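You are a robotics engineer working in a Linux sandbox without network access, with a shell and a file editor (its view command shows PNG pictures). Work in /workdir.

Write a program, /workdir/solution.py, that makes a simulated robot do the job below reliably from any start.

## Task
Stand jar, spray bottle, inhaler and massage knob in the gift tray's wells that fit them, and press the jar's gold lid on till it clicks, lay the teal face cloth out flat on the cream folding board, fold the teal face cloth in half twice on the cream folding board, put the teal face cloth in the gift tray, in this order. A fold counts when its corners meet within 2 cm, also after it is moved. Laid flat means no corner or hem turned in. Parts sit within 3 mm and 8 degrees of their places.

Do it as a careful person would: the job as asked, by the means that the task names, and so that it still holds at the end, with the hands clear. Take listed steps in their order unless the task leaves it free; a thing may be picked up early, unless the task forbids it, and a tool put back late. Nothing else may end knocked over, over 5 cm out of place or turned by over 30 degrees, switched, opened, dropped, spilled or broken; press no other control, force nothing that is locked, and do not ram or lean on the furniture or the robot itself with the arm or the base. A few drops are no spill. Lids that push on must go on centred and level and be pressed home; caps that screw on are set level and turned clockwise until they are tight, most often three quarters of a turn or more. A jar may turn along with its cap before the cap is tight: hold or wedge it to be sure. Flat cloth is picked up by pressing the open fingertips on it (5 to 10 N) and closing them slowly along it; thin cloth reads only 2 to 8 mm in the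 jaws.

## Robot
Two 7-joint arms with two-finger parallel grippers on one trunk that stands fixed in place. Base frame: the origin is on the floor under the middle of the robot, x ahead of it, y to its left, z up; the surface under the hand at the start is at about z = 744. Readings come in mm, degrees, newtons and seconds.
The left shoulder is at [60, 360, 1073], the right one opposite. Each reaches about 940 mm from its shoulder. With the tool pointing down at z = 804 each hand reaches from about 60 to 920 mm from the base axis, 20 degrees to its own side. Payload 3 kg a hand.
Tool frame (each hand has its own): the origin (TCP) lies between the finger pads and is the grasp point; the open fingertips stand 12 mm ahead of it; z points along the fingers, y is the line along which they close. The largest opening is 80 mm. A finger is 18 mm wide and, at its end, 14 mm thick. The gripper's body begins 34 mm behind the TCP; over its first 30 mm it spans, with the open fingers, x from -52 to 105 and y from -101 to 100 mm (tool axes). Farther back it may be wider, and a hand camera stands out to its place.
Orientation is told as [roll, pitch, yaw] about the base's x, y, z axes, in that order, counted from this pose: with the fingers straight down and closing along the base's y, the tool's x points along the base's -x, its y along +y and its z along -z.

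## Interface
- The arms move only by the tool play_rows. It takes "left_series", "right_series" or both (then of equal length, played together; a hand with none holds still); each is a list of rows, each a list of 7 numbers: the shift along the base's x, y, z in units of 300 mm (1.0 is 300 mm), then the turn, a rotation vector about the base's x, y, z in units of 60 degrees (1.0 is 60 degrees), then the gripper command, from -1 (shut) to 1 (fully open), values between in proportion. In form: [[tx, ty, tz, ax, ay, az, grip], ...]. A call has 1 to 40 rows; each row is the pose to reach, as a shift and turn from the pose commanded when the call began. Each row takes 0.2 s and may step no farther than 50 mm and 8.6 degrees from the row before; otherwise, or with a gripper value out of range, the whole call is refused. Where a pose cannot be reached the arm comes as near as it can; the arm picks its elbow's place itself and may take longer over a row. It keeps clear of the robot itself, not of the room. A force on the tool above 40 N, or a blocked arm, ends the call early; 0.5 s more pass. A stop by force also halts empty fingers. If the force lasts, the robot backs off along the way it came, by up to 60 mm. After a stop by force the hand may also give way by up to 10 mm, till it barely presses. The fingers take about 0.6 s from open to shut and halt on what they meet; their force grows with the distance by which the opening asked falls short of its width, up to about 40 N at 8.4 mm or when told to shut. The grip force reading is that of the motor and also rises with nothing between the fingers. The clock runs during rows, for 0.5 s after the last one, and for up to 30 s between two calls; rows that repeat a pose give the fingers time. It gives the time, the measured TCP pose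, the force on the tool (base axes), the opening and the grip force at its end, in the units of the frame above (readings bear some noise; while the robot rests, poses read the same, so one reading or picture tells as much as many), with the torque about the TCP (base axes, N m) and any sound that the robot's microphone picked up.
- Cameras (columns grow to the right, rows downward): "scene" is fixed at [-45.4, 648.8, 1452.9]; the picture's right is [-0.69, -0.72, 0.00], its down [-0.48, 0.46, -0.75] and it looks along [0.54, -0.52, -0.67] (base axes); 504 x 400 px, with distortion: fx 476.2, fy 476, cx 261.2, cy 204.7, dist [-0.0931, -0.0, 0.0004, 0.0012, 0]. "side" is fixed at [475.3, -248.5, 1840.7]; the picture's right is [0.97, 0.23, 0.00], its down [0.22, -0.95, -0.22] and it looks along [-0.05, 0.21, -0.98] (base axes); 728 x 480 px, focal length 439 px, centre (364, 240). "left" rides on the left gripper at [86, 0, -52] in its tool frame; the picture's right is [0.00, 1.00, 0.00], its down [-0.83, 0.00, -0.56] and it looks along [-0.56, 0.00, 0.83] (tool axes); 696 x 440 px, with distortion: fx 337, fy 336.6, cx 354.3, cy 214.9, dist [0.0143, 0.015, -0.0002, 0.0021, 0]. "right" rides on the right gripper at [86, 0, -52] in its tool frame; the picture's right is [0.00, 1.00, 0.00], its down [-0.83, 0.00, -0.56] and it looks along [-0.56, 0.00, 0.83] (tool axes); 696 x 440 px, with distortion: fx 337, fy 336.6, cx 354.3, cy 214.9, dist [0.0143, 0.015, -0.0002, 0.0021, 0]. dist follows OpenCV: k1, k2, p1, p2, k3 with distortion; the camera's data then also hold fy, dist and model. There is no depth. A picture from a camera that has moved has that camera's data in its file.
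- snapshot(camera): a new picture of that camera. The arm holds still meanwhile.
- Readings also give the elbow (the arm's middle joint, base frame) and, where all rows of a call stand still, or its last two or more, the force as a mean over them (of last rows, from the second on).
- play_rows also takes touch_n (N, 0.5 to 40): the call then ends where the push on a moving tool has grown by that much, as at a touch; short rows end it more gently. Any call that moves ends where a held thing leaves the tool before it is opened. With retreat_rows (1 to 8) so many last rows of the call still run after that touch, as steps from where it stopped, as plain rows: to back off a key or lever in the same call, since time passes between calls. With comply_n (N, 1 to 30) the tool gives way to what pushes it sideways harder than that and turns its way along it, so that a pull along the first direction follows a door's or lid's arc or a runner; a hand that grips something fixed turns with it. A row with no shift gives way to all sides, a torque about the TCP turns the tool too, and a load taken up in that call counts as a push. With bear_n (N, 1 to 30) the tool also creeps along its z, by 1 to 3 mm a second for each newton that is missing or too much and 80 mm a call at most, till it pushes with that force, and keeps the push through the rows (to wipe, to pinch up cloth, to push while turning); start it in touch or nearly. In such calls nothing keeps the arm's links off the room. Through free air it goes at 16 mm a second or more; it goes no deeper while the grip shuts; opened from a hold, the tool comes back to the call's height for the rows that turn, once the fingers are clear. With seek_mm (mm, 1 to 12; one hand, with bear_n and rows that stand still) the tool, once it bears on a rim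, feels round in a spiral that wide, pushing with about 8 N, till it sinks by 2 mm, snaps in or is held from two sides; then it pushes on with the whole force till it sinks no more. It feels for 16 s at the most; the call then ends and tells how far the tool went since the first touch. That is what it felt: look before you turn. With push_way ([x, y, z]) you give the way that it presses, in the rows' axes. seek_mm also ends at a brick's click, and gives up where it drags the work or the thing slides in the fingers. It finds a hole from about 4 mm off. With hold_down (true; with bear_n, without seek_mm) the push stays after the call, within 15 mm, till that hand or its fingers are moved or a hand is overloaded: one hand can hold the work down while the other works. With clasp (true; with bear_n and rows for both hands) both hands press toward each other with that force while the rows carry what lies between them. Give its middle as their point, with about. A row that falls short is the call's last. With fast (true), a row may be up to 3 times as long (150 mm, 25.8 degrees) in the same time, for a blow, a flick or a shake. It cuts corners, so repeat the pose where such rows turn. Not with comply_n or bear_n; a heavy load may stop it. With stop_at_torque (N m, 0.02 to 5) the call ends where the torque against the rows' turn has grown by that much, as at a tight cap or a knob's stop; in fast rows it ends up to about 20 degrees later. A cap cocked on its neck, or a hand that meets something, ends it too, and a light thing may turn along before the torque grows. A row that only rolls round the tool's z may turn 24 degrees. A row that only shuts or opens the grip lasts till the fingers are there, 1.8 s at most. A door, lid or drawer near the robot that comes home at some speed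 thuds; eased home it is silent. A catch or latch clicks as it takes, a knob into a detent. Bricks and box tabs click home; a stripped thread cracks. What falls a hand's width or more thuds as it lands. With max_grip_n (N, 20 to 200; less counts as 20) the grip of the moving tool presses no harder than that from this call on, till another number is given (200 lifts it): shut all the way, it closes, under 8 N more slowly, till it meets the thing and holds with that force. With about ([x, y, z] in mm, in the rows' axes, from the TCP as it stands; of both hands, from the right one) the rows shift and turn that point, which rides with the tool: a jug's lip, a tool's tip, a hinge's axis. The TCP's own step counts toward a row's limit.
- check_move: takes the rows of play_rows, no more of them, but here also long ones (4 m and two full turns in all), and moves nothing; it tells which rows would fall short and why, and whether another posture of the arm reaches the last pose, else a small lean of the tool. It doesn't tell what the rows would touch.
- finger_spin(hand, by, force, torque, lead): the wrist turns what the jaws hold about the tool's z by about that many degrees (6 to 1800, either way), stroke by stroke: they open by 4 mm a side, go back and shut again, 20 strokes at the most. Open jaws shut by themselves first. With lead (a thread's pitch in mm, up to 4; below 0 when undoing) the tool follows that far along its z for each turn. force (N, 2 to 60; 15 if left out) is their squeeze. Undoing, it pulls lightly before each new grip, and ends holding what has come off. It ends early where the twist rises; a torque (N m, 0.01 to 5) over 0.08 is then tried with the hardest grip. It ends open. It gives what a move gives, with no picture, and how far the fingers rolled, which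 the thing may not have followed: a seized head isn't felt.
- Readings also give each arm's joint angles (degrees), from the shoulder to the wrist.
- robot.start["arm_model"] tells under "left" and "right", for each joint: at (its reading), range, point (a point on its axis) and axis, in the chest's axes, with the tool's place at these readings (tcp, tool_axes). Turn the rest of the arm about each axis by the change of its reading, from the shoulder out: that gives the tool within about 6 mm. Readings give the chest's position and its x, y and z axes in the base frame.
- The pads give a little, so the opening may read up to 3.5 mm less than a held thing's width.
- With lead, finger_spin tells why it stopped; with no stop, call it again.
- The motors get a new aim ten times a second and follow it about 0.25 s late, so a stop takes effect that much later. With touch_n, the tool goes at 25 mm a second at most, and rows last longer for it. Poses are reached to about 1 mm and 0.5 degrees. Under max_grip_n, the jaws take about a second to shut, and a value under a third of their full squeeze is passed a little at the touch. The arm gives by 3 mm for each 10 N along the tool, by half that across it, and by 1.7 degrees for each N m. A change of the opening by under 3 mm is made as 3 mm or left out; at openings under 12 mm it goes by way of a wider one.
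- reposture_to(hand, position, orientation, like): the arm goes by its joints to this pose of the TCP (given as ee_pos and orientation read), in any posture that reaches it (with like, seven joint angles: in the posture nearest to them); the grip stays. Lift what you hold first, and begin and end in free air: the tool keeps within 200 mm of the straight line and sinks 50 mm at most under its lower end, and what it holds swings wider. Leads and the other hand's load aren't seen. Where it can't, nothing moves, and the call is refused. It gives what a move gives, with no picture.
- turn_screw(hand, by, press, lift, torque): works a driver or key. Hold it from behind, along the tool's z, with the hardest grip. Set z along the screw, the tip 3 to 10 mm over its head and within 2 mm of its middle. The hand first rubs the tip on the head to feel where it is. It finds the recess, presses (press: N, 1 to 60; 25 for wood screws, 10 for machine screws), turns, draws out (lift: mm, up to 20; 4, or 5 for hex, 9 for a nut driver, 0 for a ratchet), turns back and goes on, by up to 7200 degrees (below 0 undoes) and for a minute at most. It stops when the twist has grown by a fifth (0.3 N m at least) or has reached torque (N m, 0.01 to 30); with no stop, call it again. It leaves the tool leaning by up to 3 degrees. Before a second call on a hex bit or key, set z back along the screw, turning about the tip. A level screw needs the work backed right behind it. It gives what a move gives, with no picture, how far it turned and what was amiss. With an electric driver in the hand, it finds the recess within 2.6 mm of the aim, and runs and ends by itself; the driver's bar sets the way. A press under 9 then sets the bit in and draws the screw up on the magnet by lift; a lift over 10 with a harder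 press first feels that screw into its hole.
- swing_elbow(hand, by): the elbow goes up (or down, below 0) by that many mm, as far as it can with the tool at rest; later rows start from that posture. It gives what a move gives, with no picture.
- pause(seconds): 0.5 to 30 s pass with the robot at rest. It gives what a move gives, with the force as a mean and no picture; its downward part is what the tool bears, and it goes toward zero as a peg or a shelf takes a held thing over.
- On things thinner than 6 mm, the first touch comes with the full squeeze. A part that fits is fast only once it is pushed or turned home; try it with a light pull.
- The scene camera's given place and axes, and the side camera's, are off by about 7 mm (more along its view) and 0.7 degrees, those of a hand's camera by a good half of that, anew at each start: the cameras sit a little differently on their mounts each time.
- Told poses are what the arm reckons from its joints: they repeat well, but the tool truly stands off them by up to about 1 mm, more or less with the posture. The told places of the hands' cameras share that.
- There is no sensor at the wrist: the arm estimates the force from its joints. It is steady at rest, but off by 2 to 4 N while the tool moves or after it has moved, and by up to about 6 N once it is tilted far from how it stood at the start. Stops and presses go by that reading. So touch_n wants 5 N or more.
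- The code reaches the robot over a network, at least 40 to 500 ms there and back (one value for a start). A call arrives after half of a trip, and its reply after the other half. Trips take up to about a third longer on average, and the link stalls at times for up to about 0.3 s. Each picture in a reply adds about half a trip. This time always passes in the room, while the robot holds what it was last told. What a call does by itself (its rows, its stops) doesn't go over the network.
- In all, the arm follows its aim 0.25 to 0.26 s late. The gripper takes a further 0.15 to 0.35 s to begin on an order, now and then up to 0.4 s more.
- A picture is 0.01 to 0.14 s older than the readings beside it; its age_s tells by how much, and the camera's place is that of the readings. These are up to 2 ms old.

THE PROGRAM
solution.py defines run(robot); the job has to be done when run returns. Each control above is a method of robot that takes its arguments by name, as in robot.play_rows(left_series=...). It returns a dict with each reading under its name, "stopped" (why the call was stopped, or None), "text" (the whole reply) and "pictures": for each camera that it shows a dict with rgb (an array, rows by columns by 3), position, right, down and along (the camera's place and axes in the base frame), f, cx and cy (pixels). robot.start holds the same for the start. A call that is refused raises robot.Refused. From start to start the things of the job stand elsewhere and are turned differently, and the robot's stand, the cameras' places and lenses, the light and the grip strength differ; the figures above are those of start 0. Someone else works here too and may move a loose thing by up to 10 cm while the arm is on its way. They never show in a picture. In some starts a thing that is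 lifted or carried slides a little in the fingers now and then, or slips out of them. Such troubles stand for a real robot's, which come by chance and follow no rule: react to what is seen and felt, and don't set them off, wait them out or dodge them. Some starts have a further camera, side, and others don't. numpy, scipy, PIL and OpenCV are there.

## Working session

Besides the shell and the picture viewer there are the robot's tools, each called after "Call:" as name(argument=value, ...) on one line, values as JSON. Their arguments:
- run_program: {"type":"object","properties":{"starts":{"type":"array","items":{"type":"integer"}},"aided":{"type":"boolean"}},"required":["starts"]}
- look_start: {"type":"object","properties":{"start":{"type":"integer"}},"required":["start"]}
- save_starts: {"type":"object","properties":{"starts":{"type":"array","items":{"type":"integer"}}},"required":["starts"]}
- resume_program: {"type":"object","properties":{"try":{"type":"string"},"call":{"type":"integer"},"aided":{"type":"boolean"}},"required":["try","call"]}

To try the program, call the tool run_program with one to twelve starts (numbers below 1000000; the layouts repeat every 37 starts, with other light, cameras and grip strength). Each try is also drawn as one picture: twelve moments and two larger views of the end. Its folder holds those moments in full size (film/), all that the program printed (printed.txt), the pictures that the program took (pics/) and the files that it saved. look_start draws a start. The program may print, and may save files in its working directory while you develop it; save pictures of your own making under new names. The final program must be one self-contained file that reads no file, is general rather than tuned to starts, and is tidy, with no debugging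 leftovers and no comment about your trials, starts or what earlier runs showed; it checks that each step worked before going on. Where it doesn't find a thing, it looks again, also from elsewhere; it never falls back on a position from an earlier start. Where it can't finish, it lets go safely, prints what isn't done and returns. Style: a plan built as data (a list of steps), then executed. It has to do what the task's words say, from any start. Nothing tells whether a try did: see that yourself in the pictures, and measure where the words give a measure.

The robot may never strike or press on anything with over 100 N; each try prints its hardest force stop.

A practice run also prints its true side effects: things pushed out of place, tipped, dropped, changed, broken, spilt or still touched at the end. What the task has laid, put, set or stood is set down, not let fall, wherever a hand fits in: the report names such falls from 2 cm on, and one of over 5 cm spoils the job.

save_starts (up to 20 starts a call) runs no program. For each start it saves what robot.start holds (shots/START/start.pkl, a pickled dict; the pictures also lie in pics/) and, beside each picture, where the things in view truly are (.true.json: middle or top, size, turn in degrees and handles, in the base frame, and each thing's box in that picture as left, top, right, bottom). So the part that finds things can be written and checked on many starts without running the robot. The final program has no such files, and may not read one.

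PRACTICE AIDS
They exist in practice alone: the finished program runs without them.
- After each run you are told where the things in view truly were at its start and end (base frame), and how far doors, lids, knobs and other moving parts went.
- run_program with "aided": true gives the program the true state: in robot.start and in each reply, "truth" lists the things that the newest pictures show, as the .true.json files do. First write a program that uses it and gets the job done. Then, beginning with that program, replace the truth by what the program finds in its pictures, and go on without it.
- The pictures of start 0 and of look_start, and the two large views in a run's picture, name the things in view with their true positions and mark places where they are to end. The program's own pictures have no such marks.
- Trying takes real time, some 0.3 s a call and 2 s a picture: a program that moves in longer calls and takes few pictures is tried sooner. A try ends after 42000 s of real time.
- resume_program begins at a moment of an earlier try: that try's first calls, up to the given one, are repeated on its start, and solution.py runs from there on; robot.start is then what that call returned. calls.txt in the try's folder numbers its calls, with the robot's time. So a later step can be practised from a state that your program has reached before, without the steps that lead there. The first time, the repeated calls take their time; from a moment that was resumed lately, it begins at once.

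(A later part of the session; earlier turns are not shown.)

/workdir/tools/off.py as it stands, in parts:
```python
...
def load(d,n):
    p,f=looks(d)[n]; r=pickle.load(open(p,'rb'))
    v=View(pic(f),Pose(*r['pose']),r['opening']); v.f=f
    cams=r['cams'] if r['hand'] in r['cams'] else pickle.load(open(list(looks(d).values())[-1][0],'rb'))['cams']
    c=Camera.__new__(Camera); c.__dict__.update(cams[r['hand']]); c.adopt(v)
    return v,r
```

```bash
cd /workdir; cat src/60_job.py src/65_rigid.py src/90_run.py
```

```text
# ---------------------------------------------------------------- looking round and getting about

PARK = {"left": Pose(np.array([330.0, 560.0, 1100.0]), tool()), "right": Pose(np.array([330.0, -480.0, 1100.0]), tool())}
SURVEYS = (((480, 400), (480, -100)), ((420, 250), (420, -200)), ((560, 520), (560, 60)))
SURVEY_Z = 1130.0
LID_SEAT = 30.0         # the shut lid's rim above the jar's foot


class Worker:
    """The robot at its workplace."""

    def __init__(self, robot):
        self.arms = Arms(robot)
        self.room = None
        self.placed = set()
        self.load = None
        self.setbacks = 0

    def park(self, hand):
        if dist(self.arms.pose(hand).p, PARK[hand].p) > 30:
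            self.follow(hand, PARK[hand], 80.0)

    def follow(self, hand, goal, opening, load=None, without=(), step=42.0):
        """Go to the goal by a free path. Returns why the move was stopped, or None."""
        arms = self.arms
        for attempt in range(3):
            start = arms.pose(hand)
            path = self.room.path(hand, start, goal, max(opening, arms.width(hand)), load, without)
            if opening > arms.opening[hand] and path[0].p[2] > start.p[2] + 5:      # the jaws open once they are clear
                arms.go(hand, path.pop(0), step=step)
            stop = arms.go(hand, *path or [goal], opening=opening, step=step)
            if attempt == 0 and (stop == FELL_SHORT or arms.twisted(hand)):
                self.untwist(hand, goal)
            elif stop != FELL_SHORT:
                break
        return stop

    def untwist(self, hand, goal):
        """Bring the arm back to its usual posture, high over the goal and away from the wall."""
        def aloft(point):
            point = np.array([min(point[0], self.room.wall - 200), point[1], max(point[2], 1000)])
            reach = point[:2] - SHOULDER[hand][:2]
            return at_height(SHOULDER[hand][:2] + min(np.linalg.norm(reach), 680) * unit(reach), point[2])

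        arms = self.arms
        for side_step in ((0, 0, 0), (0, 0, 0), (60, 0, 0), (20, SIDE[hand] * 60, 0), (30, 0, -20)):
            here = shifted(arms.pose(hand), side_step)
            arms.go(hand, here, Pose(at_height(here.p, max(here.p[2], 900)), here.R), Pose(aloft(here.p), here.R))
            if arms.pose(hand).p[2] > 890:
                return arms.reposture(hand, aloft(goal.p), float(angles_of(goal.R)[0]))
            arms.raise_elbow(hand)

    def travel(self, hand, goal, opening=80.0, **options):
        self.park(OTHER[hand])
        return self.follow(hand, goal, opening, **options)

    def view_of(self, target, height, hands=HANDS, yaw=0.0, aslant=0.0):
        """A picture of the target by the first of these hands that gets there."""
        for hand in hands:
            pose = self.room.viewpoint(hand, target, height, yaw, aslant)
            if pose is not None:
                self.travel(hand, pose)
                return self.arms.look(hand)
        raise Trouble("no hand gets a view of the place")

    def nearest_hands(self, xy):
        return sorted(HANDS, key=lambda hand: dist(xy[:2], SHOULDER[hand][:2]))

    def survey(self):
        """Find the board, calibrate the hands' cameras on it, and find the tray and the things."""
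        arms, views, middle = self.arms, {hand: [] for hand in HANDS}, None
        for places in SURVEYS:
            arms.move({hand: [Pose(at_height(xy, SURVEY_Z), tool(0, 12))] for hand, xy in zip(HANDS, places)}, opening=80.0)
            for hand in HANDS:
                views[hand].append(arms.look(hand))
            middle = find_board(views["left"] + views["right"])
            if middle is not None:
                break
        else:
            raise Trouble("the folding board was not found")
        self.room = Room(middle)
        for hand, side in (("right", 1), ("left", -1)):
            for count, (height, yaw) in enumerate(((330, 0), (270, 55), (300, 25), (250, -30), (360, 10))):
                views[hand].append(self.view_of(at_height(middle, BOARD_Z), height, [hand], side * yaw))
                if count and (camera := Camera(views[hand], middle)).fits:
                    break
            else:
                raise Trouble(f"the {hand} hand's camera could not be calibrated")
            arms.cameras[hand] = camera
        self.room = Room(np.mean([camera.board for camera in arms.cameras.values()], 0))
        views = [arms.cameras[hand].adopt(view) for hand in ("right", "left") for view in views[hand]]
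        if not any(map(self.note_tray, views)):
            self.search(self.note_tray, (0, -330), "gift tray")
        for view in views:
            self.note_things(view)
        view = self.view_of(at_height(self.room.board + (-70, 340), TABLE_Z), 400)
        self.note_things(view)
        self.note_cloth(view)
        for thing in THINGS:
            if thing not in self.room.stances:
                self.search_thing(thing)
        return True

    def search(self, note, near, name):
        """Look over the table, beginning at that place, till `note` reports success with a picture."""
        spots = sorted(itertools.product((-90, 90), (-330, -110, 110, 350)), key=lambda spot: dist(spot, near))
        for yaw, spot in itertools.product((0, 40), [near, *spots]):
            target = at_height(self.room.board + spot, TABLE_Z)
            found = note(self.view_of(target, 300, self.nearest_hands(target), yaw))
            if found:
                return found
        raise Trouble(f"the {name} was not found")

    def search_thing(self, thing):
        """Find a thing that is not where it was, however it has come to lie."""
        last = self.room.stances.pop(thing, None)
        near = (0, 330) if last is None else np.clip(last.p[:2] - self.room.board, (-140, -400), (140, 430))
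        self.search(lambda view: self.examine(view, thing), near, thing.name)

    def examine(self, view, thing):
        """Follow up what looks like the thing in a picture with a second one. Returns whether it is the thing."""
        room, tried = self.room, []
        with self.hiding(view, thing):
            guesses = guess_stances(view, thing, room.floor_at)
            for middle in map(thing.middle, guesses):
                if len(tried) == 2 or any(dist(middle, other) < 30 for other in tried):
                    continue
                tried.append(middle)
                for yaw, aslant in sorted(((0, 0), (0, 28), (55, 28), (-55, 28)), key=lambda way: abs(
                        dist(unit(view.place - middle), unit([*-math.tan(math.radians(way[1])) * direction(way[0]), 1])) - 0.55))[:2]:
                    second = self.view_of(middle, 230, self.nearest_hands(middle), yaw, aslant)
                    with self.hiding(second, thing):
                        score, stance = max((triangulate([view, second], thing, guess) for guess in guesses), key=first)
                    log('examine', score, thing.middle(stance), tilt(stance), heading(stance.R[:, 2])) #DBG
                    if score:
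                        floor = room.floor_at(stance.p) or TABLE_Z
                        level = stands(stance) and abs(stance.p[2] - floor) < 6
                        room.stances[thing] = upright(at_height(thing.middle(stance), floor)) if level else stance
                        return True
        return False

    def hiding(self, view, thing):
        """Meanwhile the picture does not count where other things cover it from nearer by."""
        place = self.room.stances.get(thing)
        limit = math.inf if place is None else dist(place.p[:2], view.place[:2]) - 5
        return view.without({other: stance for other, stance in self.room.stances.items()
                             if dist(stance.p[:2], view.place[:2]) < limit and other is not thing and (thing, other) != (LID, JAR)})

    def note_things(self, view):
        for thing in THINGS:
            if thing not in self.placed and not (self.load and self.load.thing is thing):
                self.note_thing(view, thing)

    def note_thing(self, view, thing):
        """Update a loose thing's place from a picture. Returns whether that shows it."""
        room, stance = self.room, None
        last = room.stances.get(thing)
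        if last is not None:
            with self.hiding(view, thing):
                stance = confirm(view, thing, last, SLIDING if stands(last) else SWIVELLING)[1]
        if stance is None and (last is None or stands(last)):
            stance = find_standing(view, thing, lambda xy: None if room.tray.covers(xy, 15) else room.floor_at(xy))
        if stance is not None:
            room.stances[thing] = stance
        return stance is not None

    def note_cloth(self, view):
        """The cloth in a picture, or None; the hands will keep clear of it."""
        cloth = sight_cloth(view, self.room.low - 90, self.room.high + 30)
        if cloth:
            self.room.cloth = cloth.blocks()
        return cloth

    def note_tray(self, view, well=None):
        """Update the tray's place from a picture, most exactly at the given empty well. Returns whether that worked."""
        room = self.room
        tray = room.tray and self.fit_tray(view, room.tray, well)
        if tray is None:
            rough = sight_tray(view, room.low, room.high)
            tray = rough and self.fit_tray(view, rough, well)
        if tray is not None:
            room.tray = tray
            room.stances.update({thing: upright(self.place_of(thing)) for thing in self.placed})
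        return tray is not None

    def fit_tray(self, view, tray, well):
        """The tray near this place, by its empty wells or else by the things in it; or None."""
        taken = {thing: upright(tray.well(thing.name)) for thing in self.placed if thing.name in WELLS}
        empty = sorted(set(WELLS) - {thing.name for thing in taken}, key=lambda name: (name != well, -WELLS[name][2]))
        if empty:
            with view.without(taken):
                found = fit_wells(view, tray, empty)
            if found or well:
                return found
        if LID in self.placed:
            taken[LID] = shifted(taken.pop(JAR), LID_SEAT * UP)
        pairs = []
        for thing, stance in taken.items():
            fitted = fit_outline([view], thing, stance, reaches=(9.0, 5.0, 3.0, 2.0), lowest=INSERT_Z + 2)
            if edge_match(view, thing, fitted, INSERT_Z + 2) > 0.7:
                pairs.append((tray.local(stance.p), fitted.p[:2]))
        if len(pairs) < min(max(len(taken), 2), 3):
            return None
        wells, places = np.swapaxes(pairs, 0, 1)
        fit = least_squares(lambda v: (Tray(v[:2], v[2]).point(wells) - places).ravel(), [*tray.middle, tray.yaw])
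        log('tray by things', fit.x, fit.fun) #DBG
        return Tray(fit.x[:2], fit.x[2]) if np.abs(fit.fun).max() < 3 else None

    def place_of(self, thing):
        """Where the thing's foot is to end."""
        return self.room.tray.well(JAR.name) + LID_SEAT * UP if thing is LID else self.room.tray.well(thing.name)


# ---------------------------------------------------------------- packing the round things

TRIES = 16

# What a hand carries. In the tool frame, `held` is its stance, and `rest` the foot and axes that are to be set upright.
Load = namedtuple("Load", "hand thing held rest pattern opening")


class Packer(Worker):
    """Brings the round things to their places, by way of the board where one hand cannot do it alone."""

    def pack(self, thing):
        for _ in range(TRIES):
            if thing not in self.room.stances:
                self.search_thing(thing)
            if any(self.at_place(thing) and self.accept(thing) for _ in range(2)):
                return True
            moved, spot, grasp = self.next_transfer(thing)
            if grasp is None:
                self.nudge(thing)
            elif self.take(moved, grasp):
                if spot is None and self.arms.width(grasp.hand) < moved.grip_width + 1.5:
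                    self.put_lid_on() if thing is LID else self.put_in_well()
                if self.load:
                    self.set_down(spot)
        raise Trouble(f"the {thing.name} did not get to its place")

    def at_place(self, thing):
        stance = self.room.stances[thing]
        return stands(stance) and dist(stance.p, self.place_of(thing)) < 5

    def next_transfer(self, thing):
        """What to move next for this thing's sake: (which thing, spot on the board or None for its place, grasp or None)."""
        room = self.room
        here, goal, without = room.stances[thing], self.place_of(thing), (JAR,) if thing is LID else ()
        options = [(cost, None, take) for cost, take, _ in room.transfers(thing, here, goal, without)[:1]
                   if room.stands_level(thing, here)]
        staged = any(dist(thing.middle(here)[:2], spot[:2]) < 20 for spot in room.free_spots(thing))
        if not (options and (staged or options[0][0] < 70)):
            for spot in room.free_spots(thing):
                there = room.transfers(thing, here, spot) if dist(here.p, spot) > 20 or not stands(here) else []
                onward = there and room.transfers(thing, upright(spot), goal, without)
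                if onward:
                    options.append((there[0][0] + onward[0][0] + 40, spot, there[0][1]))
                    if there[0][2].cost + onward[0][1].cost < 60:
                        break
        if not stands(here) and not (staged and options):
            for spot in room.free_spots(thing)[:3]:
                options += [(cost + 250, spot, take) for cost, take, _ in room.transfers(thing, here, spot, laying=True)[:1]]
        if min(options, key=first, default=[math.inf])[0] > 450:
            for spot, laying in itertools.product(room.free_spots(thing)[:2], (False,) if stands(here) else (False, True)):
                options += [(cost + 250 + 100 * laying, spot, take) for cost, take, _ in room.transfers(thing, here, spot, (), laying, True)[:1]]
        _, spot, take = min(options, key=first, default=(0, None, None))
        if take and take.cost < 100:
            return thing, spot, take
        neighbours = [t for t in room.stances if t is not thing and t not in self.placed and dist(room.stances[t].p, here.p) < 170]
        for other in sorted(neighbours, key=lambda t: dist(room.stances[t].p, here.p)):
            eased = min((g.cost for hand in HANDS for g in room.grasps(hand, thing, here, [other] if take else neighbours)), default=math.inf)
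            if eased < (take.cost - 50 if take else math.inf):
                for aside in reversed(room.free_spots(other)):
                    for _, taking, putting in room.transfers(other, room.stances[other], aside)[:1]:
                        if dist(aside, here.p) > 170 and putting.cost < 60:
                            return other, aside, taking
        return thing, spot, take

    def nudge(self, thing):
        """Push a thing that no hand can take toward the open board, with shut fingers."""
< truncated lines 283-287 >
...rasp(0, hand, start, 0, 0))
        if not (self.travel(hand, shifted(start, 70 * UP), 0.0) or arms.go(hand, shifted(start, 45 * UP))):
            arms.go(hand, start, touch_n=6)
            sunk = max(arms.pose(hand).p[2] - start.p[2] - 6, 0) * UP
            arms.go(hand, *(shifted(between(start, end, share), sunk) for share in (0.25, 1)), touch_n=20, ease=False)
        arms.go(hand, shifted(arms.pose(hand), 80 * UP))
        self.search_thing(thing)

    def take(self, thing, grasp):
        """Grip the thing. Returns whether it is in the hand."""
        arms, room, (_, hand, pose, width, opening) = self.arms, self.room, grasp
        expected = room.stances[thing]
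        rise = thing.hull(expected)[:, 2].max() - pose.p[2] + FINGERTIP + 8
        above = shifted(pose, (rise + 25) * UP)
        stop = self.travel(hand, above, opening)
        view = arms.look(hand)
        self.note_things(view)
        seen = self.note_thing(view, thing)
        if not seen:
            self.search_thing(thing)
        stance = room.stances[thing]
        if dist(stance.p, expected.p) > 8 or stance.R[:, 2] @ expected.R[:, 2] < 0.99:
            return False
        if not seen:
            stop = self.travel(hand, above, opening)
        height = (pose.p - expected.p) @ expected.R[:, 2]
        pose = shifted(pose, stance.p - expected.p + height * (stance.R - expected.R)[:, 2])
        if not (stop or arms.go(hand, shifted(pose, rise * UP)) or arms.go(hand, pose, touch_n=9)):
            arms.grip(hand, 0.0)
            if -5 < arms.width(hand) - width < 8:
                view, across_jaws, axis = arms.look(hand), pose.R[:, 1], stance.R[:, 2]
                skew = wrap(math.degrees(math.asin(np.clip(axis @ across_jaws, -1, 1))), 90)
                R = turn(np.cross(across_jaws, axis), skew) @ stance.R
                stance = fit_outline([view], thing, Pose(thing.middle(stance) - thing.height / 2 * R[:, 2], R), reaches=(4.0, 2.0))
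                held = relative(view.hand, stance)
                self.load = Load(hand, thing, held, held, Pattern(view, thing, stance), opening)
                del room.stances[thing]
                return True
            arms.grip(hand, opening)
        room.failures.append(grasp)
        arms.go(hand, shifted(arms.pose(hand), (rise + 25) * UP))
        return False

    def load_stance(self):
        return absolute(self.arms.pose(self.load.hand), self.load.held)

    def carry(self, base, height, without=()):
        """Bring the load to that height over `base` and look at it. Returns the picture, or None."""
        hand, thing, held, rest, _, opening = self.load
        put = self.room.putting(hand, rest, base, opening, without)
        if put.cost == math.inf:
            return None
        stop = self.travel(hand, holding_pose(rest, put.yaw, base + height * UP), 0.0, load=thing.hull(held), step=32.0)
        view = self.look_at_load()
        return None if stop else view

    def look_at_load(self, swings=(0,)):
        """A picture, by which a load that has slid is measured anew; None if it is lost."""
        hand, thing, held, rest, pattern, _ = self.load
        if self.arms.dropped(hand):
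            self.let_go()
            self.search_thing(thing)
            return None
        view = self.arms.look(hand)
        now = relative(view.hand, pattern.follow(view, self.load_stance(), swings))
        log('inhand', thing.name, now.p - held.p, round(lean_for(now) - lean_for(held), 1)) #DBG
        self.load = self.load._replace(held=now, rest=absolute(now, relative(held, rest)))
        thing.shadow(view, self.load_stance(), view.hidden)
        return view

    def let_go(self, stance=None):
        """Open the jaws a little and rise clear of the load, which is to be left at that stance."""
        arms, (hand, thing, *_, opening) = self.arms, self.load
        stance = self.room.stances[thing] = stance or self.load_stance()
        self.load = None
        arms.grip(hand, opening - 4)
        here = arms.pose(hand)
        arms.go(hand, Pose(at_height(here.p, max(thing.hull(stance)[:, 2].max(), here.p[2] - 20) + FINGERTIP + 30), here.R))

    def lower(self, base, beyond):
        """Bring the load's foot to just over `base`, and on down till it touches."""
        arms, hand, rest = self.arms, self.load.hand, self.load.rest
        yaw = angles_of(arms.pose(hand).R)[0]
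        heights = [h for h in (20, 5) if h < absolute(arms.pose(hand), rest).p[2] - base[2] or h == 5]
        if arms.go(hand, *(holding_pose(rest, yaw, base + h * UP) for h in heights)) is None:
            arms.go(hand, holding_pose(rest, yaw, base - beyond * UP), touch_n=6)

    def feel_in(self, mouth, depth):
        """Lower the load over or into a mouth, trying places round it while it meets the rim. Returns whether it went."""
        arms, (hand, thing, held, *_) = self.arms, self.load
        yaw = angles_of(arms.pose(hand).R)[0]
        offsets = [np.zeros(3), *(at_height(2.5 * direction(yaw + angle), 0) for angle in (0, 180, 60, 240, 120, 300))]
        while offsets and abs(lean_for(self.load.held) - lean_for(held)) < 13:
            self.lower(mouth + offsets.pop(0), depth + 4)
            felt = self.load_stance()
            log('depth', felt.p - mouth + depth * UP) #DBG
            if arms.dropped(hand):
                return True
            if felt.p[2] > mouth[2] - depth / 2:
                self.look_at_load(swings=range(-16, 17, 2))
            seen = self.load_stance()
            if seen.p[2] < mouth[2] - depth / 2 and stands(seen):
                return True
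            arms.go(hand, shifted(arms.pose(hand), max(mouth[2] + 6 - seen.p[2], 3) * UP))
            toward_rim = (felt.R - seen.R)[:, 2].round(2)       # the foot swings to the side on which it was held up
            offsets.sort(key=lambda offset: offset @ toward_rim * (-1 if thing is LID else 1))
        arms.go(hand, shifted(arms.pose(hand), 30 * UP))
        return False

    def set_down(self, spot=None):
        """Stand the load on the board: on that spot, else on the first that will do; failing that, lay it there."""
        thing = self.load.thing
        for laying, base in itertools.product((False, True), ([] if spot is None else [spot]) + self.room.free_spots(thing)):
            if laying:
                self.load = self.load._replace(rest=on_its_side(thing, self.load.held))
            if self.carry(base, 25):
                self.lower(base, 10)
                self.let_go(upright(base))
                if laying:
                    self.search_thing(thing)
            if self.load is None:
                return
        raise Trouble(f"the {thing.name} could not be set down")

    def find_tray_again(self):
        """Look from higher up for a tray that is no longer where it was."""
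        hand, thing, held = self.load[:3]
        self.follow(hand, self.room.viewpoint(hand, at_height(self.room.tray.middle, RIM_Z), 330) or PARK[hand], 0.0,
                    load=thing.hull(held), step=32.0)
        view = self.look_at_load()
        return view is not None and self.note_tray(view)

    def over_place(self, height, aim, without=()):
        """Carry the load over its place, which `aim` measures in a picture. Returns that place, or None."""
        thing = self.load.thing
        for _ in range(3):
            expected = self.place_of(thing)
            view = self.carry(expected, height, without)
            if view is None:
                return None
            place = aim(view)
            if place is not None and dist(place, expected) < 8:
                return place
            if place is None and not self.find_tray_again():
                return None
        return None

    def put_in_well(self):
        thing = self.load.thing
        well = self.over_place(70, lambda view: self.place_of(thing) if self.note_tray(view, thing.name) else None)
        if well is not None and self.feel_in(at_height(well, INSERT_Z), INSERT_Z - well[2]):
            self.let_go(upright(well))

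    def seat_on_jar(self, view):
        jar = fit_outline([view], JAR, self.room.stances[JAR], lowest=INSERT_Z + 2)
        return jar.p + LID_SEAT * UP if edge_match(view, JAR, jar, INSERT_Z + 2) > 0.7 else None

    def put_lid_on(self):
        arms, hand = self.arms, self.load.hand
        seat = self.over_place(60, self.seat_on_jar, (JAR,))
        arms.sounds.clear()
        if seat is not None and self.feel_in(seat + (JAR.height - LID_SEAT) * UP, JAR.height - LID_SEAT + 2):
            if not arms.dropped(hand):
                arms.press(hand, 12, 6)
            self.let_go(upright(self.place_of(LID)))

    def press_lid(self):
        """Bear on the lid's middle with shut fingers till it clicks."""
        arms, room = self.arms, self.room
        for _ in range(3):
            lid = room.stances[LID]
            ways = [(grasp.cost + dist(arms.pose(hand).p, lid.p) / 30, hand, grasp.pose.R)
                    for hand in HANDS for grasp in room.grasps(hand, LID, lid)]
            if "snap" in arms.sounds or not ways:
                break
            _, hand, R = min(ways, key=first)
            offset = LID.height * UP - R @ (9 * np.clip(-angles_of(R)[1] / 5, -1, 1), 0, FINGERTIP)
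            self.travel(hand, Pose(lid.p + offset + 45 * UP, R), 60.0)
            view = arms.look(hand)
            with self.hiding(view, LID):
                seen = confirm(view, LID, lid)[1]
            log('lid seen', seen and seen.p - lid.p) #DBG
            if seen is None or dist(seen.p, lid.p) > 6:
                if not self.accept(LID):
                    return False
                seen = lid = room.stances[LID]
                self.travel(hand, Pose(lid.p + offset + 45 * UP, R), 60.0)
            on_top = Pose(at_height((seen.p + lid.p) / 2, lid.p[2]) + offset, R)
            arms.go(hand, shifted(on_top, 25 * UP), shifted(on_top, 7 * UP), opening=0.0)
            arms.go(hand, shifted(on_top, -3 * UP), touch_n=8)
            arms.press(hand, 30, 8)
            if "snap" not in arms.sounds:
                arms.go(hand, shifted(arms.pose(hand), -9 * UP), step=1.5, ease=False)
            arms.go(hand, shifted(on_top, 50 * UP))
        if "snap" not in arms.sounds:
            print("No click was heard from the lid.")
        return True

    def sits_home(self, view, thing):
        place = self.place_of(thing)
        with self.hiding(view, thing):
            stance = fit_outline([view], thing, upright(place), lowest=INSERT_Z + 2)
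            edges = edge_match(view, thing, stance, INSERT_Z + 2)
            tinted = tint_match(view, thing, stance) if place[2] + thing.tinted[1] > RIM_Z else 1.0
            with view.without({thing: stance}):
                around, seen = view.sample(at_height(stance.p[:2] + (thing.radius + 5) * ring(36), INSERT_Z)[None])
        wedged = thing is JAR and (around[seen][:, 0] < -0.3).sum() > 2     # its green side lies over the well's rim
        log('home', thing.name, stance.p - place, round(edges, 2), round(tinted, 2), wedged) #DBG
        return edges > 0.7 and tinted > 0.4 and dist(stance.p, place) < 4.5 and not wedged

    def accept(self, thing):
        """Check in two pictures, aslant and from above, that the thing is at its place; if not, find out where it is."""
        place = self.place_of(thing)
        hands = sorted(HANDS, key=lambda hand: dist(self.arms.pose(hand).p, place))
        self.placed.add(thing)
        self.room.stances[thing] = upright(place)
        votes = [self.sits_home(self.arms.look(hands[0]), thing)]
        for yaw, aslant in ((0, 0), (-SIDE[hands[0]] * 60, 25), (0, 25)):
            view = self.view_of(self.place_of(thing), 240, hands, yaw, aslant)
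            votes.append(self.sits_home(view, thing) or self.note_tray(view) and self.sits_home(view, thing))
            if sum(votes) == 2:
                return True
        self.placed.discard(thing)
        self.search_thing(thing)
        return False

    def see_tray(self):
        """Look down on the tray's wells and bring its place up to date. Returns the picture."""
        for _ in range(2):
            wells = at_height(self.room.tray.point((0, INSERT_FROM)), RIM_Z)
            view = self.view_of(wells, 260, self.nearest_hands(wells))
            if self.note_tray(view) and self.room.tray.covers(wells):
                break
            with contextlib.suppress(Trouble):
                self.search(self.note_tray, wells[:2] - self.room.board, "gift tray")
        return view

    def check_things(self):
        view = self.see_tray()
        return all(self.sits_home(view, thing) or self.accept(thing) for thing in THINGS[1:])

    def empty_hands(self):
        """Set down what is still held."""
        with contextlib.suppress(Trouble):
            if self.load:
                self.set_down()
        if self.load:
            pose = self.arms.pose(self.load.hand)
            self.arms.go(self.load.hand, Pose(at_height(pose.p, TABLE_Z + FINGERTIP), pose.R), touch_n=6)
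            self.let_go()


# ---------------------------------------------------------------- the plan

# An action returns whether it worked. If it did not, the work goes on from `back` steps earlier.
Step = namedtuple("Step", "words action arguments back", defaults=((), 0))

PLAN = [Step("find the board, the tray and the things", Folder.survey),
        *(Step(f"stand the {thing.name} in its well", Folder.pack, (thing,)) for thing in (JAR, BOTTLE, INHALER, KNOB)),
        Step("set the gold lid on the jar", Folder.pack, (LID,)),
        Step("press the lid till it clicks", Folder.press_lid, back=1),
        Step("check the things in the tray", Folder.check_things, back=5),
        Step("lay the face cloth out flat on the board", Folder.lay_flat),
        Step("fold the face cloth in half", Folder.fold_once, back=1),
        Step("fold it in half again", Folder.fold_again, back=2),
        Step("put it in the gift tray", Folder.stow, back=3),
        Step("even out its edges against the tray's wall", Folder.even_out, back=4),
        Step("check the things in the tray once more", Folder.check_things, back=11)]
MOST_SETBACKS = 14
PATIENCE = 3000.0       # seconds after which a step that fails is not tried again


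def run(robot):
    worker, number = Folder(robot), 0
    while number < len(PLAN):
        step = PLAN[number]
        try:
            worked = step.action(worker, *step.arguments)
        except Exception as trouble:
            print(f"Could not {step.words}: {trouble}")
            worked = False
            worker.empty_hands()
        number += 1 if worked else -step.back
        worker.setbacks += not worked
        if not worked and (worker.setbacks > MOST_SETBACKS or worker.arms.reading["clock"] > PATIENCE):
            print("Not done:", "; ".join(step.words for step in PLAN[number:]))
            break
    if worker.room:
        for hand in HANDS:
            worker.park(hand)
```

View /workdir/runs/048_start140/film.png

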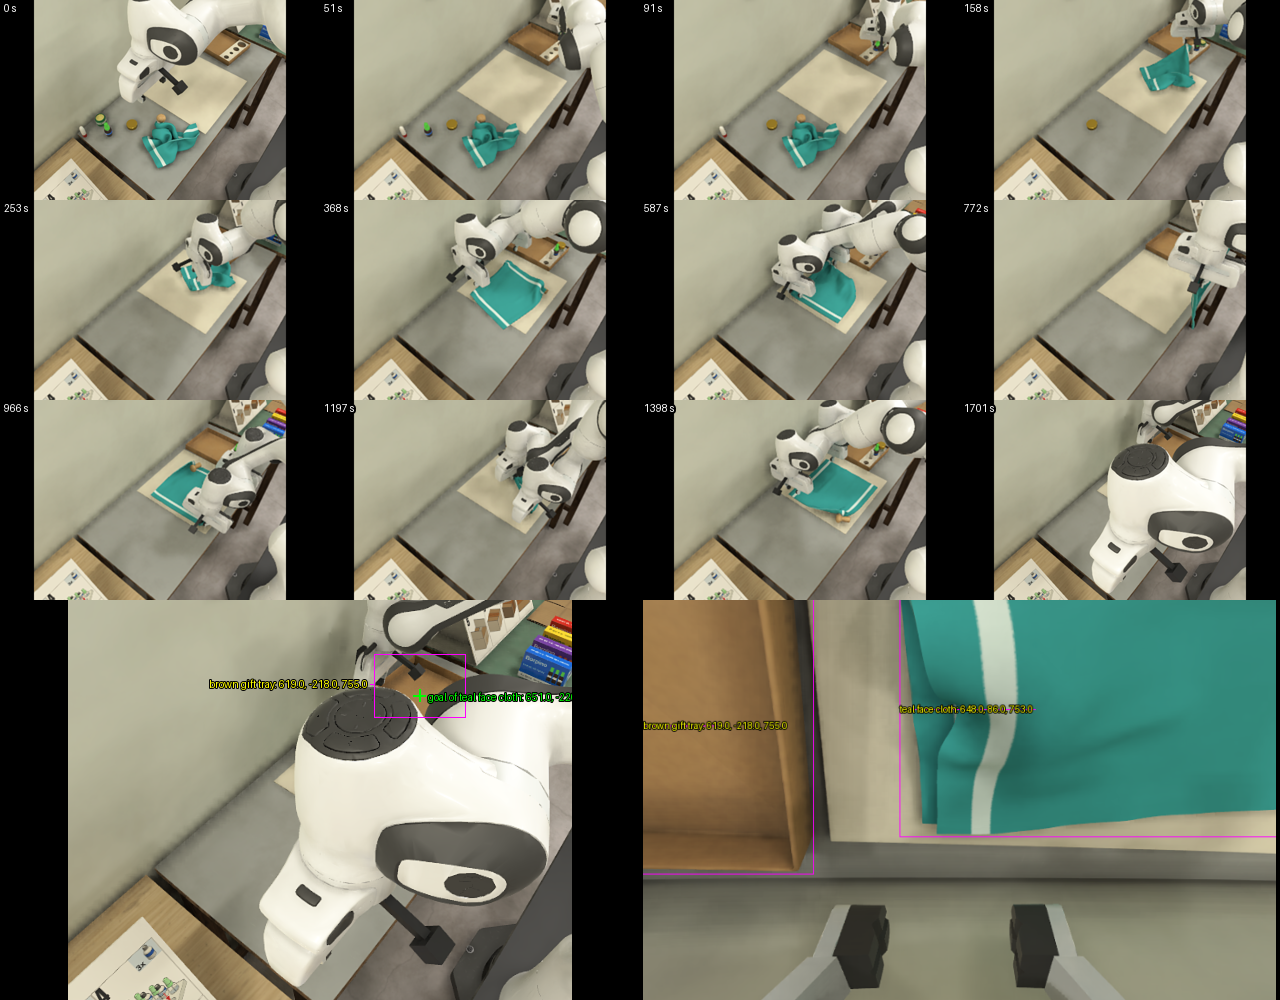

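```bash
cd /workdir; cat runs/048_start140/printed.txt | head; python3 - <<'E'
import pickle,glob,numpy as np
for f in sorted(glob.glob('runs/048_start140/v*.pkl')):
    d=pickle.load(open(f,'rb'))
    if f.endswith('v002.pkl'): print(type(d), d.keys() if isinstance(d,dict) else len(d))
E
grep -n "see_cloth Cloth\|^> handle\|^< handle\|^< pinch False\|^< lay_flat\|^> fold\|^< fold" runs/048_start140/log.txt | cut -c1-170
```

```text
Could not lay the face cloth out flat on the board: the face cloth did not come to lie flat
^^^^^^^^^^^^^^^^^^^^^^^^^^^^^^^^^^^^^^^^^^^^^^
  File "solution.py", line 2327, in call
    if r.get('clock', 0) > _last.get('limit', 1700): raise KeyboardInterrupt('time limit')
                                                     ^^^^^^^^^^^^^^^^^^^^^^^^^^^^^^^^^^^^^
KeyboardInterrupt: time limit

<class 'dict'> dict_keys(['clock', 'extra', 'hand', 'pose', 'opening', 'cams', 'truth', 'board', 'tray'])
238:< see_cloth Cloth(area 0.49 whole True [685.6  33. ]146/-124 [417.9 -58.5]60/-30 [549.4 117. ]-36/-126)
239:> handle H(296,l[541.2 105.6]-36 r[424.9 -46.4]-30 n7)
259:< handle True
266:< see_cloth Cloth(area 0.85 whole True [673.3 -73.3]156/66 [717.4 230.3]167/-103 [537.7 294.6]-27/-117)
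267:> handle H(363,l[714.1 229.4]-145 r[678.9 -60.5]156 n7)
287:< handle True
294:< see_cloth Cloth(area 0.85 whole True [692.2 -50. ]-178/92 [467.3 293.1]-11/-101 [695.2 247.2]166/-104)
295:> handle H(127,l[691.8 233.6]166 r[691.6 -36. ]-178 n7)
315:< handle True
322:< see_cloth Cloth(area 0.85 whole True [692.  243.8]171/-99 [693.7 -59.6]173/83 [474.9 286.8]-10/-100)
323:> handle H(154,r[595.9 -40. ]80 l[476.6 284.6]-55 n7)
343:< handle True
350:< see_cloth Cloth(area 0.54 whole True [433.  143.2]38/-52 [606.6 -95.9]40/130 [657.1 309.1]156/-114 [634.1 321.4]-32/-122)
351:> handle H(167,l[441.7 132.1]38 r[597.7 -85.1]40 n7)
371:< handle True
378:< see_cloth Cloth(area 0.45 whole True [671.1 243.4]176/-94 [634.9 -46.1]2/92 [475.9 298.7]-122/-32)
379:> handle H(159,l[670.  229.4]176 r[634.5 -32.1]2 n7)
399:< handle True
406:< see_cloth Cloth(area 0.69 whole True [439.7 236.5]1/-89 [688.4 243.5]-174/-84 [691.6 -61.9]177/87)
407:> handle H(116,l[689.9 229.5]-174 r[692.3 -47.9]177 n7)
427:< handle True
434:< see_cloth Cloth(area 0.72 whole True [444.3 253.3]-0/-90 [693.2 246. ]178/-92)
435:> handle H(222,l[543.4 247.5]-90 r[679.1 -55.2]125 n7)
455:< handle True
464:< see_cloth Cloth(area 0.63 whole True [561.3 352. ]-25/-115 [673.9 301.5]159/-111 [677.7 -39.8]162/72)
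465:> handle H(200,r[610.9 -10.1]60 l[564.4 350.4]-70 n7)
486:< handle True
494:< see_cloth Cloth(area 0.50 whole True [617.9 342. ]-22/-112 [470.5  96.3]-14/76 [650.7 328.5]158/-112)
495:> handle H(153,l[612.7 329. ]-22 r[473.9 109.8]-14 n7)
515:< handle True
522:< see_cloth Cloth(area 0.82 whole True [439.5 222.4]2/-88 [455.4 -74.7]2/92 [687.4 232.3]179/-91)
523:> handle H(140,l[440.1 208.4]2 r[454.8 -60.7]2 n7)
543:< handle True
550:< see_cloth Cloth(area 0.98 whole True [403.1 238. ]1/-89 [697.  243.3]-179/-89 [701.9 -51.4]179/89 [430.3 -58.8]36/126)
551:> handle H(143,l[403.3 224. ]1 r[422.1 -47.5]36 n7)
571:< handle True
578:< see_cloth Cloth(area 0.94 whole True [404.6 241. ]1/-89 [413.4 -56.7]2/92 [702.6 239.5]179/-91 [616.9 -47.7]-179/91)
579:> handle H(146,r[406.9  43.5]5 l[699.4 239.6]-140 n7)
595:< pinch False
596:< handle False
603:< see_cloth Cloth(area 0.94 whole True [405.4 241.7]1/-89 [413.  -55.9]1/91 [702.7 240.6]180/-90 [617.3 -47.3]-179/91)
604:> handle H(161,l[405.6 227.7]1 r[412.8 -41.9]1 n7)
624:< handle True
631:< see_cloth Cloth(area 0.77 whole True [452.7 246. ]0/-90 [697.2 240.7]180/-90 [691.6 -55.7]178/88 [484.9 -54.8]-9/81)
632:> handle H(173,l[452.7 232. ]0 r[487.1 -41. ]-9 n7)
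652:< handle True
659:< see_cloth Cloth(area 0.65 whole True [469.1 174.8]24/-66 [586.7 -95.9]23/113 [693.4 249.8]-179/-89)
660:> handle H(150,l[474.8 162. ]24 r[581.1 -83.1]23 n7)
680:< handle True
692:< see_cloth Cloth(area 0.97 whole True [403.7 240.8]-0/-90 [697.4 243.7]-179/-89 [698.9 -51. ]180/90 [429.4 -51. ]39/129)
693:> handle H(173,r[598.9 -52.5]85 l[404.8 239.6]-45 n7)
717:< handle False
725:< see_cloth Cloth(area 0.42 whole True [419.3 178.3]-2/-92 [462.9 176. ]180/-90 [494.3 -97.2]53/143 [610.9  45.2]164/-106)
726:> handle H(230,l[433.3 177.7]-92 r[597.5  49.1]-106 n7)
747:< handle True
754:< see_cloth Cloth(area 0.94 whole True [392.8 -28. ]89/-1 [686.8 -46.1]89/179 [699.  247.8]-86/-176)
755:> handle H(236,l[699.9 233.8]-176 r[687.1 -32.1]179 n7)
775:< handle True
782:< see_cloth Cloth(area 0.94 whole True [405.1 -44.7]92/2 [700.5 -47.6]89/179 [695.1 245.1]-87/-177)
783:> handle H(288,l[695.8 231.1]-177 r[700.8 -33.6]179 n7)
803:< handle True
813:< see_cloth Cloth(area 0.94 whole True [401.5 -41.9]90/0 [697.  -51.6]88/178 [695.9 243.1]-87/-177)
814:> handle H(227,l[696.7 229.1]-177 r[697.6 -37.7]178 n7)
834:< handle True
841:< see_cloth Cloth(area 0.94 whole True [403.3 -41.4]89/-1 [698.5 -48.6]90/180 [696.4 244.9]-88/-178)
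842:> handle H(235,l[696.9 230.9]-178 r[698.5 -34.6]180 n7)
862:< handle True
869:< see_cloth Cloth(area 0.94 whole True [404.6 -44.4]92/2 [697.9 -48.5]88/178 [690.7 246. ]-87/-177)
870:> handle H(216,l[691.4 232. ]-177 r[698.4 -34.6]178 n7)
890:< handle True
897:< see_cloth Cloth(area 0.95 whole True [403.6 -46.2]92/2 [697.6 -50.2]90/180 [691.5 244.6]-86/-176)
898:> handle H(149,r[502.9 -48. ]85 l[691.1 242.6]-130 n7)
918:< handle True
925:< see_cloth Cloth(area 0.69 whole True [561.9 -83.7]124/34 [636.2 325.3]-56/-146 [670.2 283.8]139/-131 [426.9 145.5]-32/58)
926:> handle H(185,l[624.7 317.3]-56 r[434.4 157.3]-32 n7)
946:< handle True
953:< see_cloth Cloth(area 1.00 whole True [407.5 193.1]10/-80 [455.4 -98.5]6/96 [700.9 237.8]-174/-84 [743.3 -52.4]-170/100)
954:< lay_flat True
955:> fold_once
956:> handle H(357,l[409.8 179.3]9 r[453.2 -84.7]9 n6)
974:< handle True
981:< see_cloth Cloth(area 0.50 whole True [551.3 219.3]11/-79 [698.6 247.2]-174/-84 [607.6 -78.9]2/92)
996:< fold_once True
997:> fold_again
998:> handle H(84,r[704.4 -68.1]99 n6)
```

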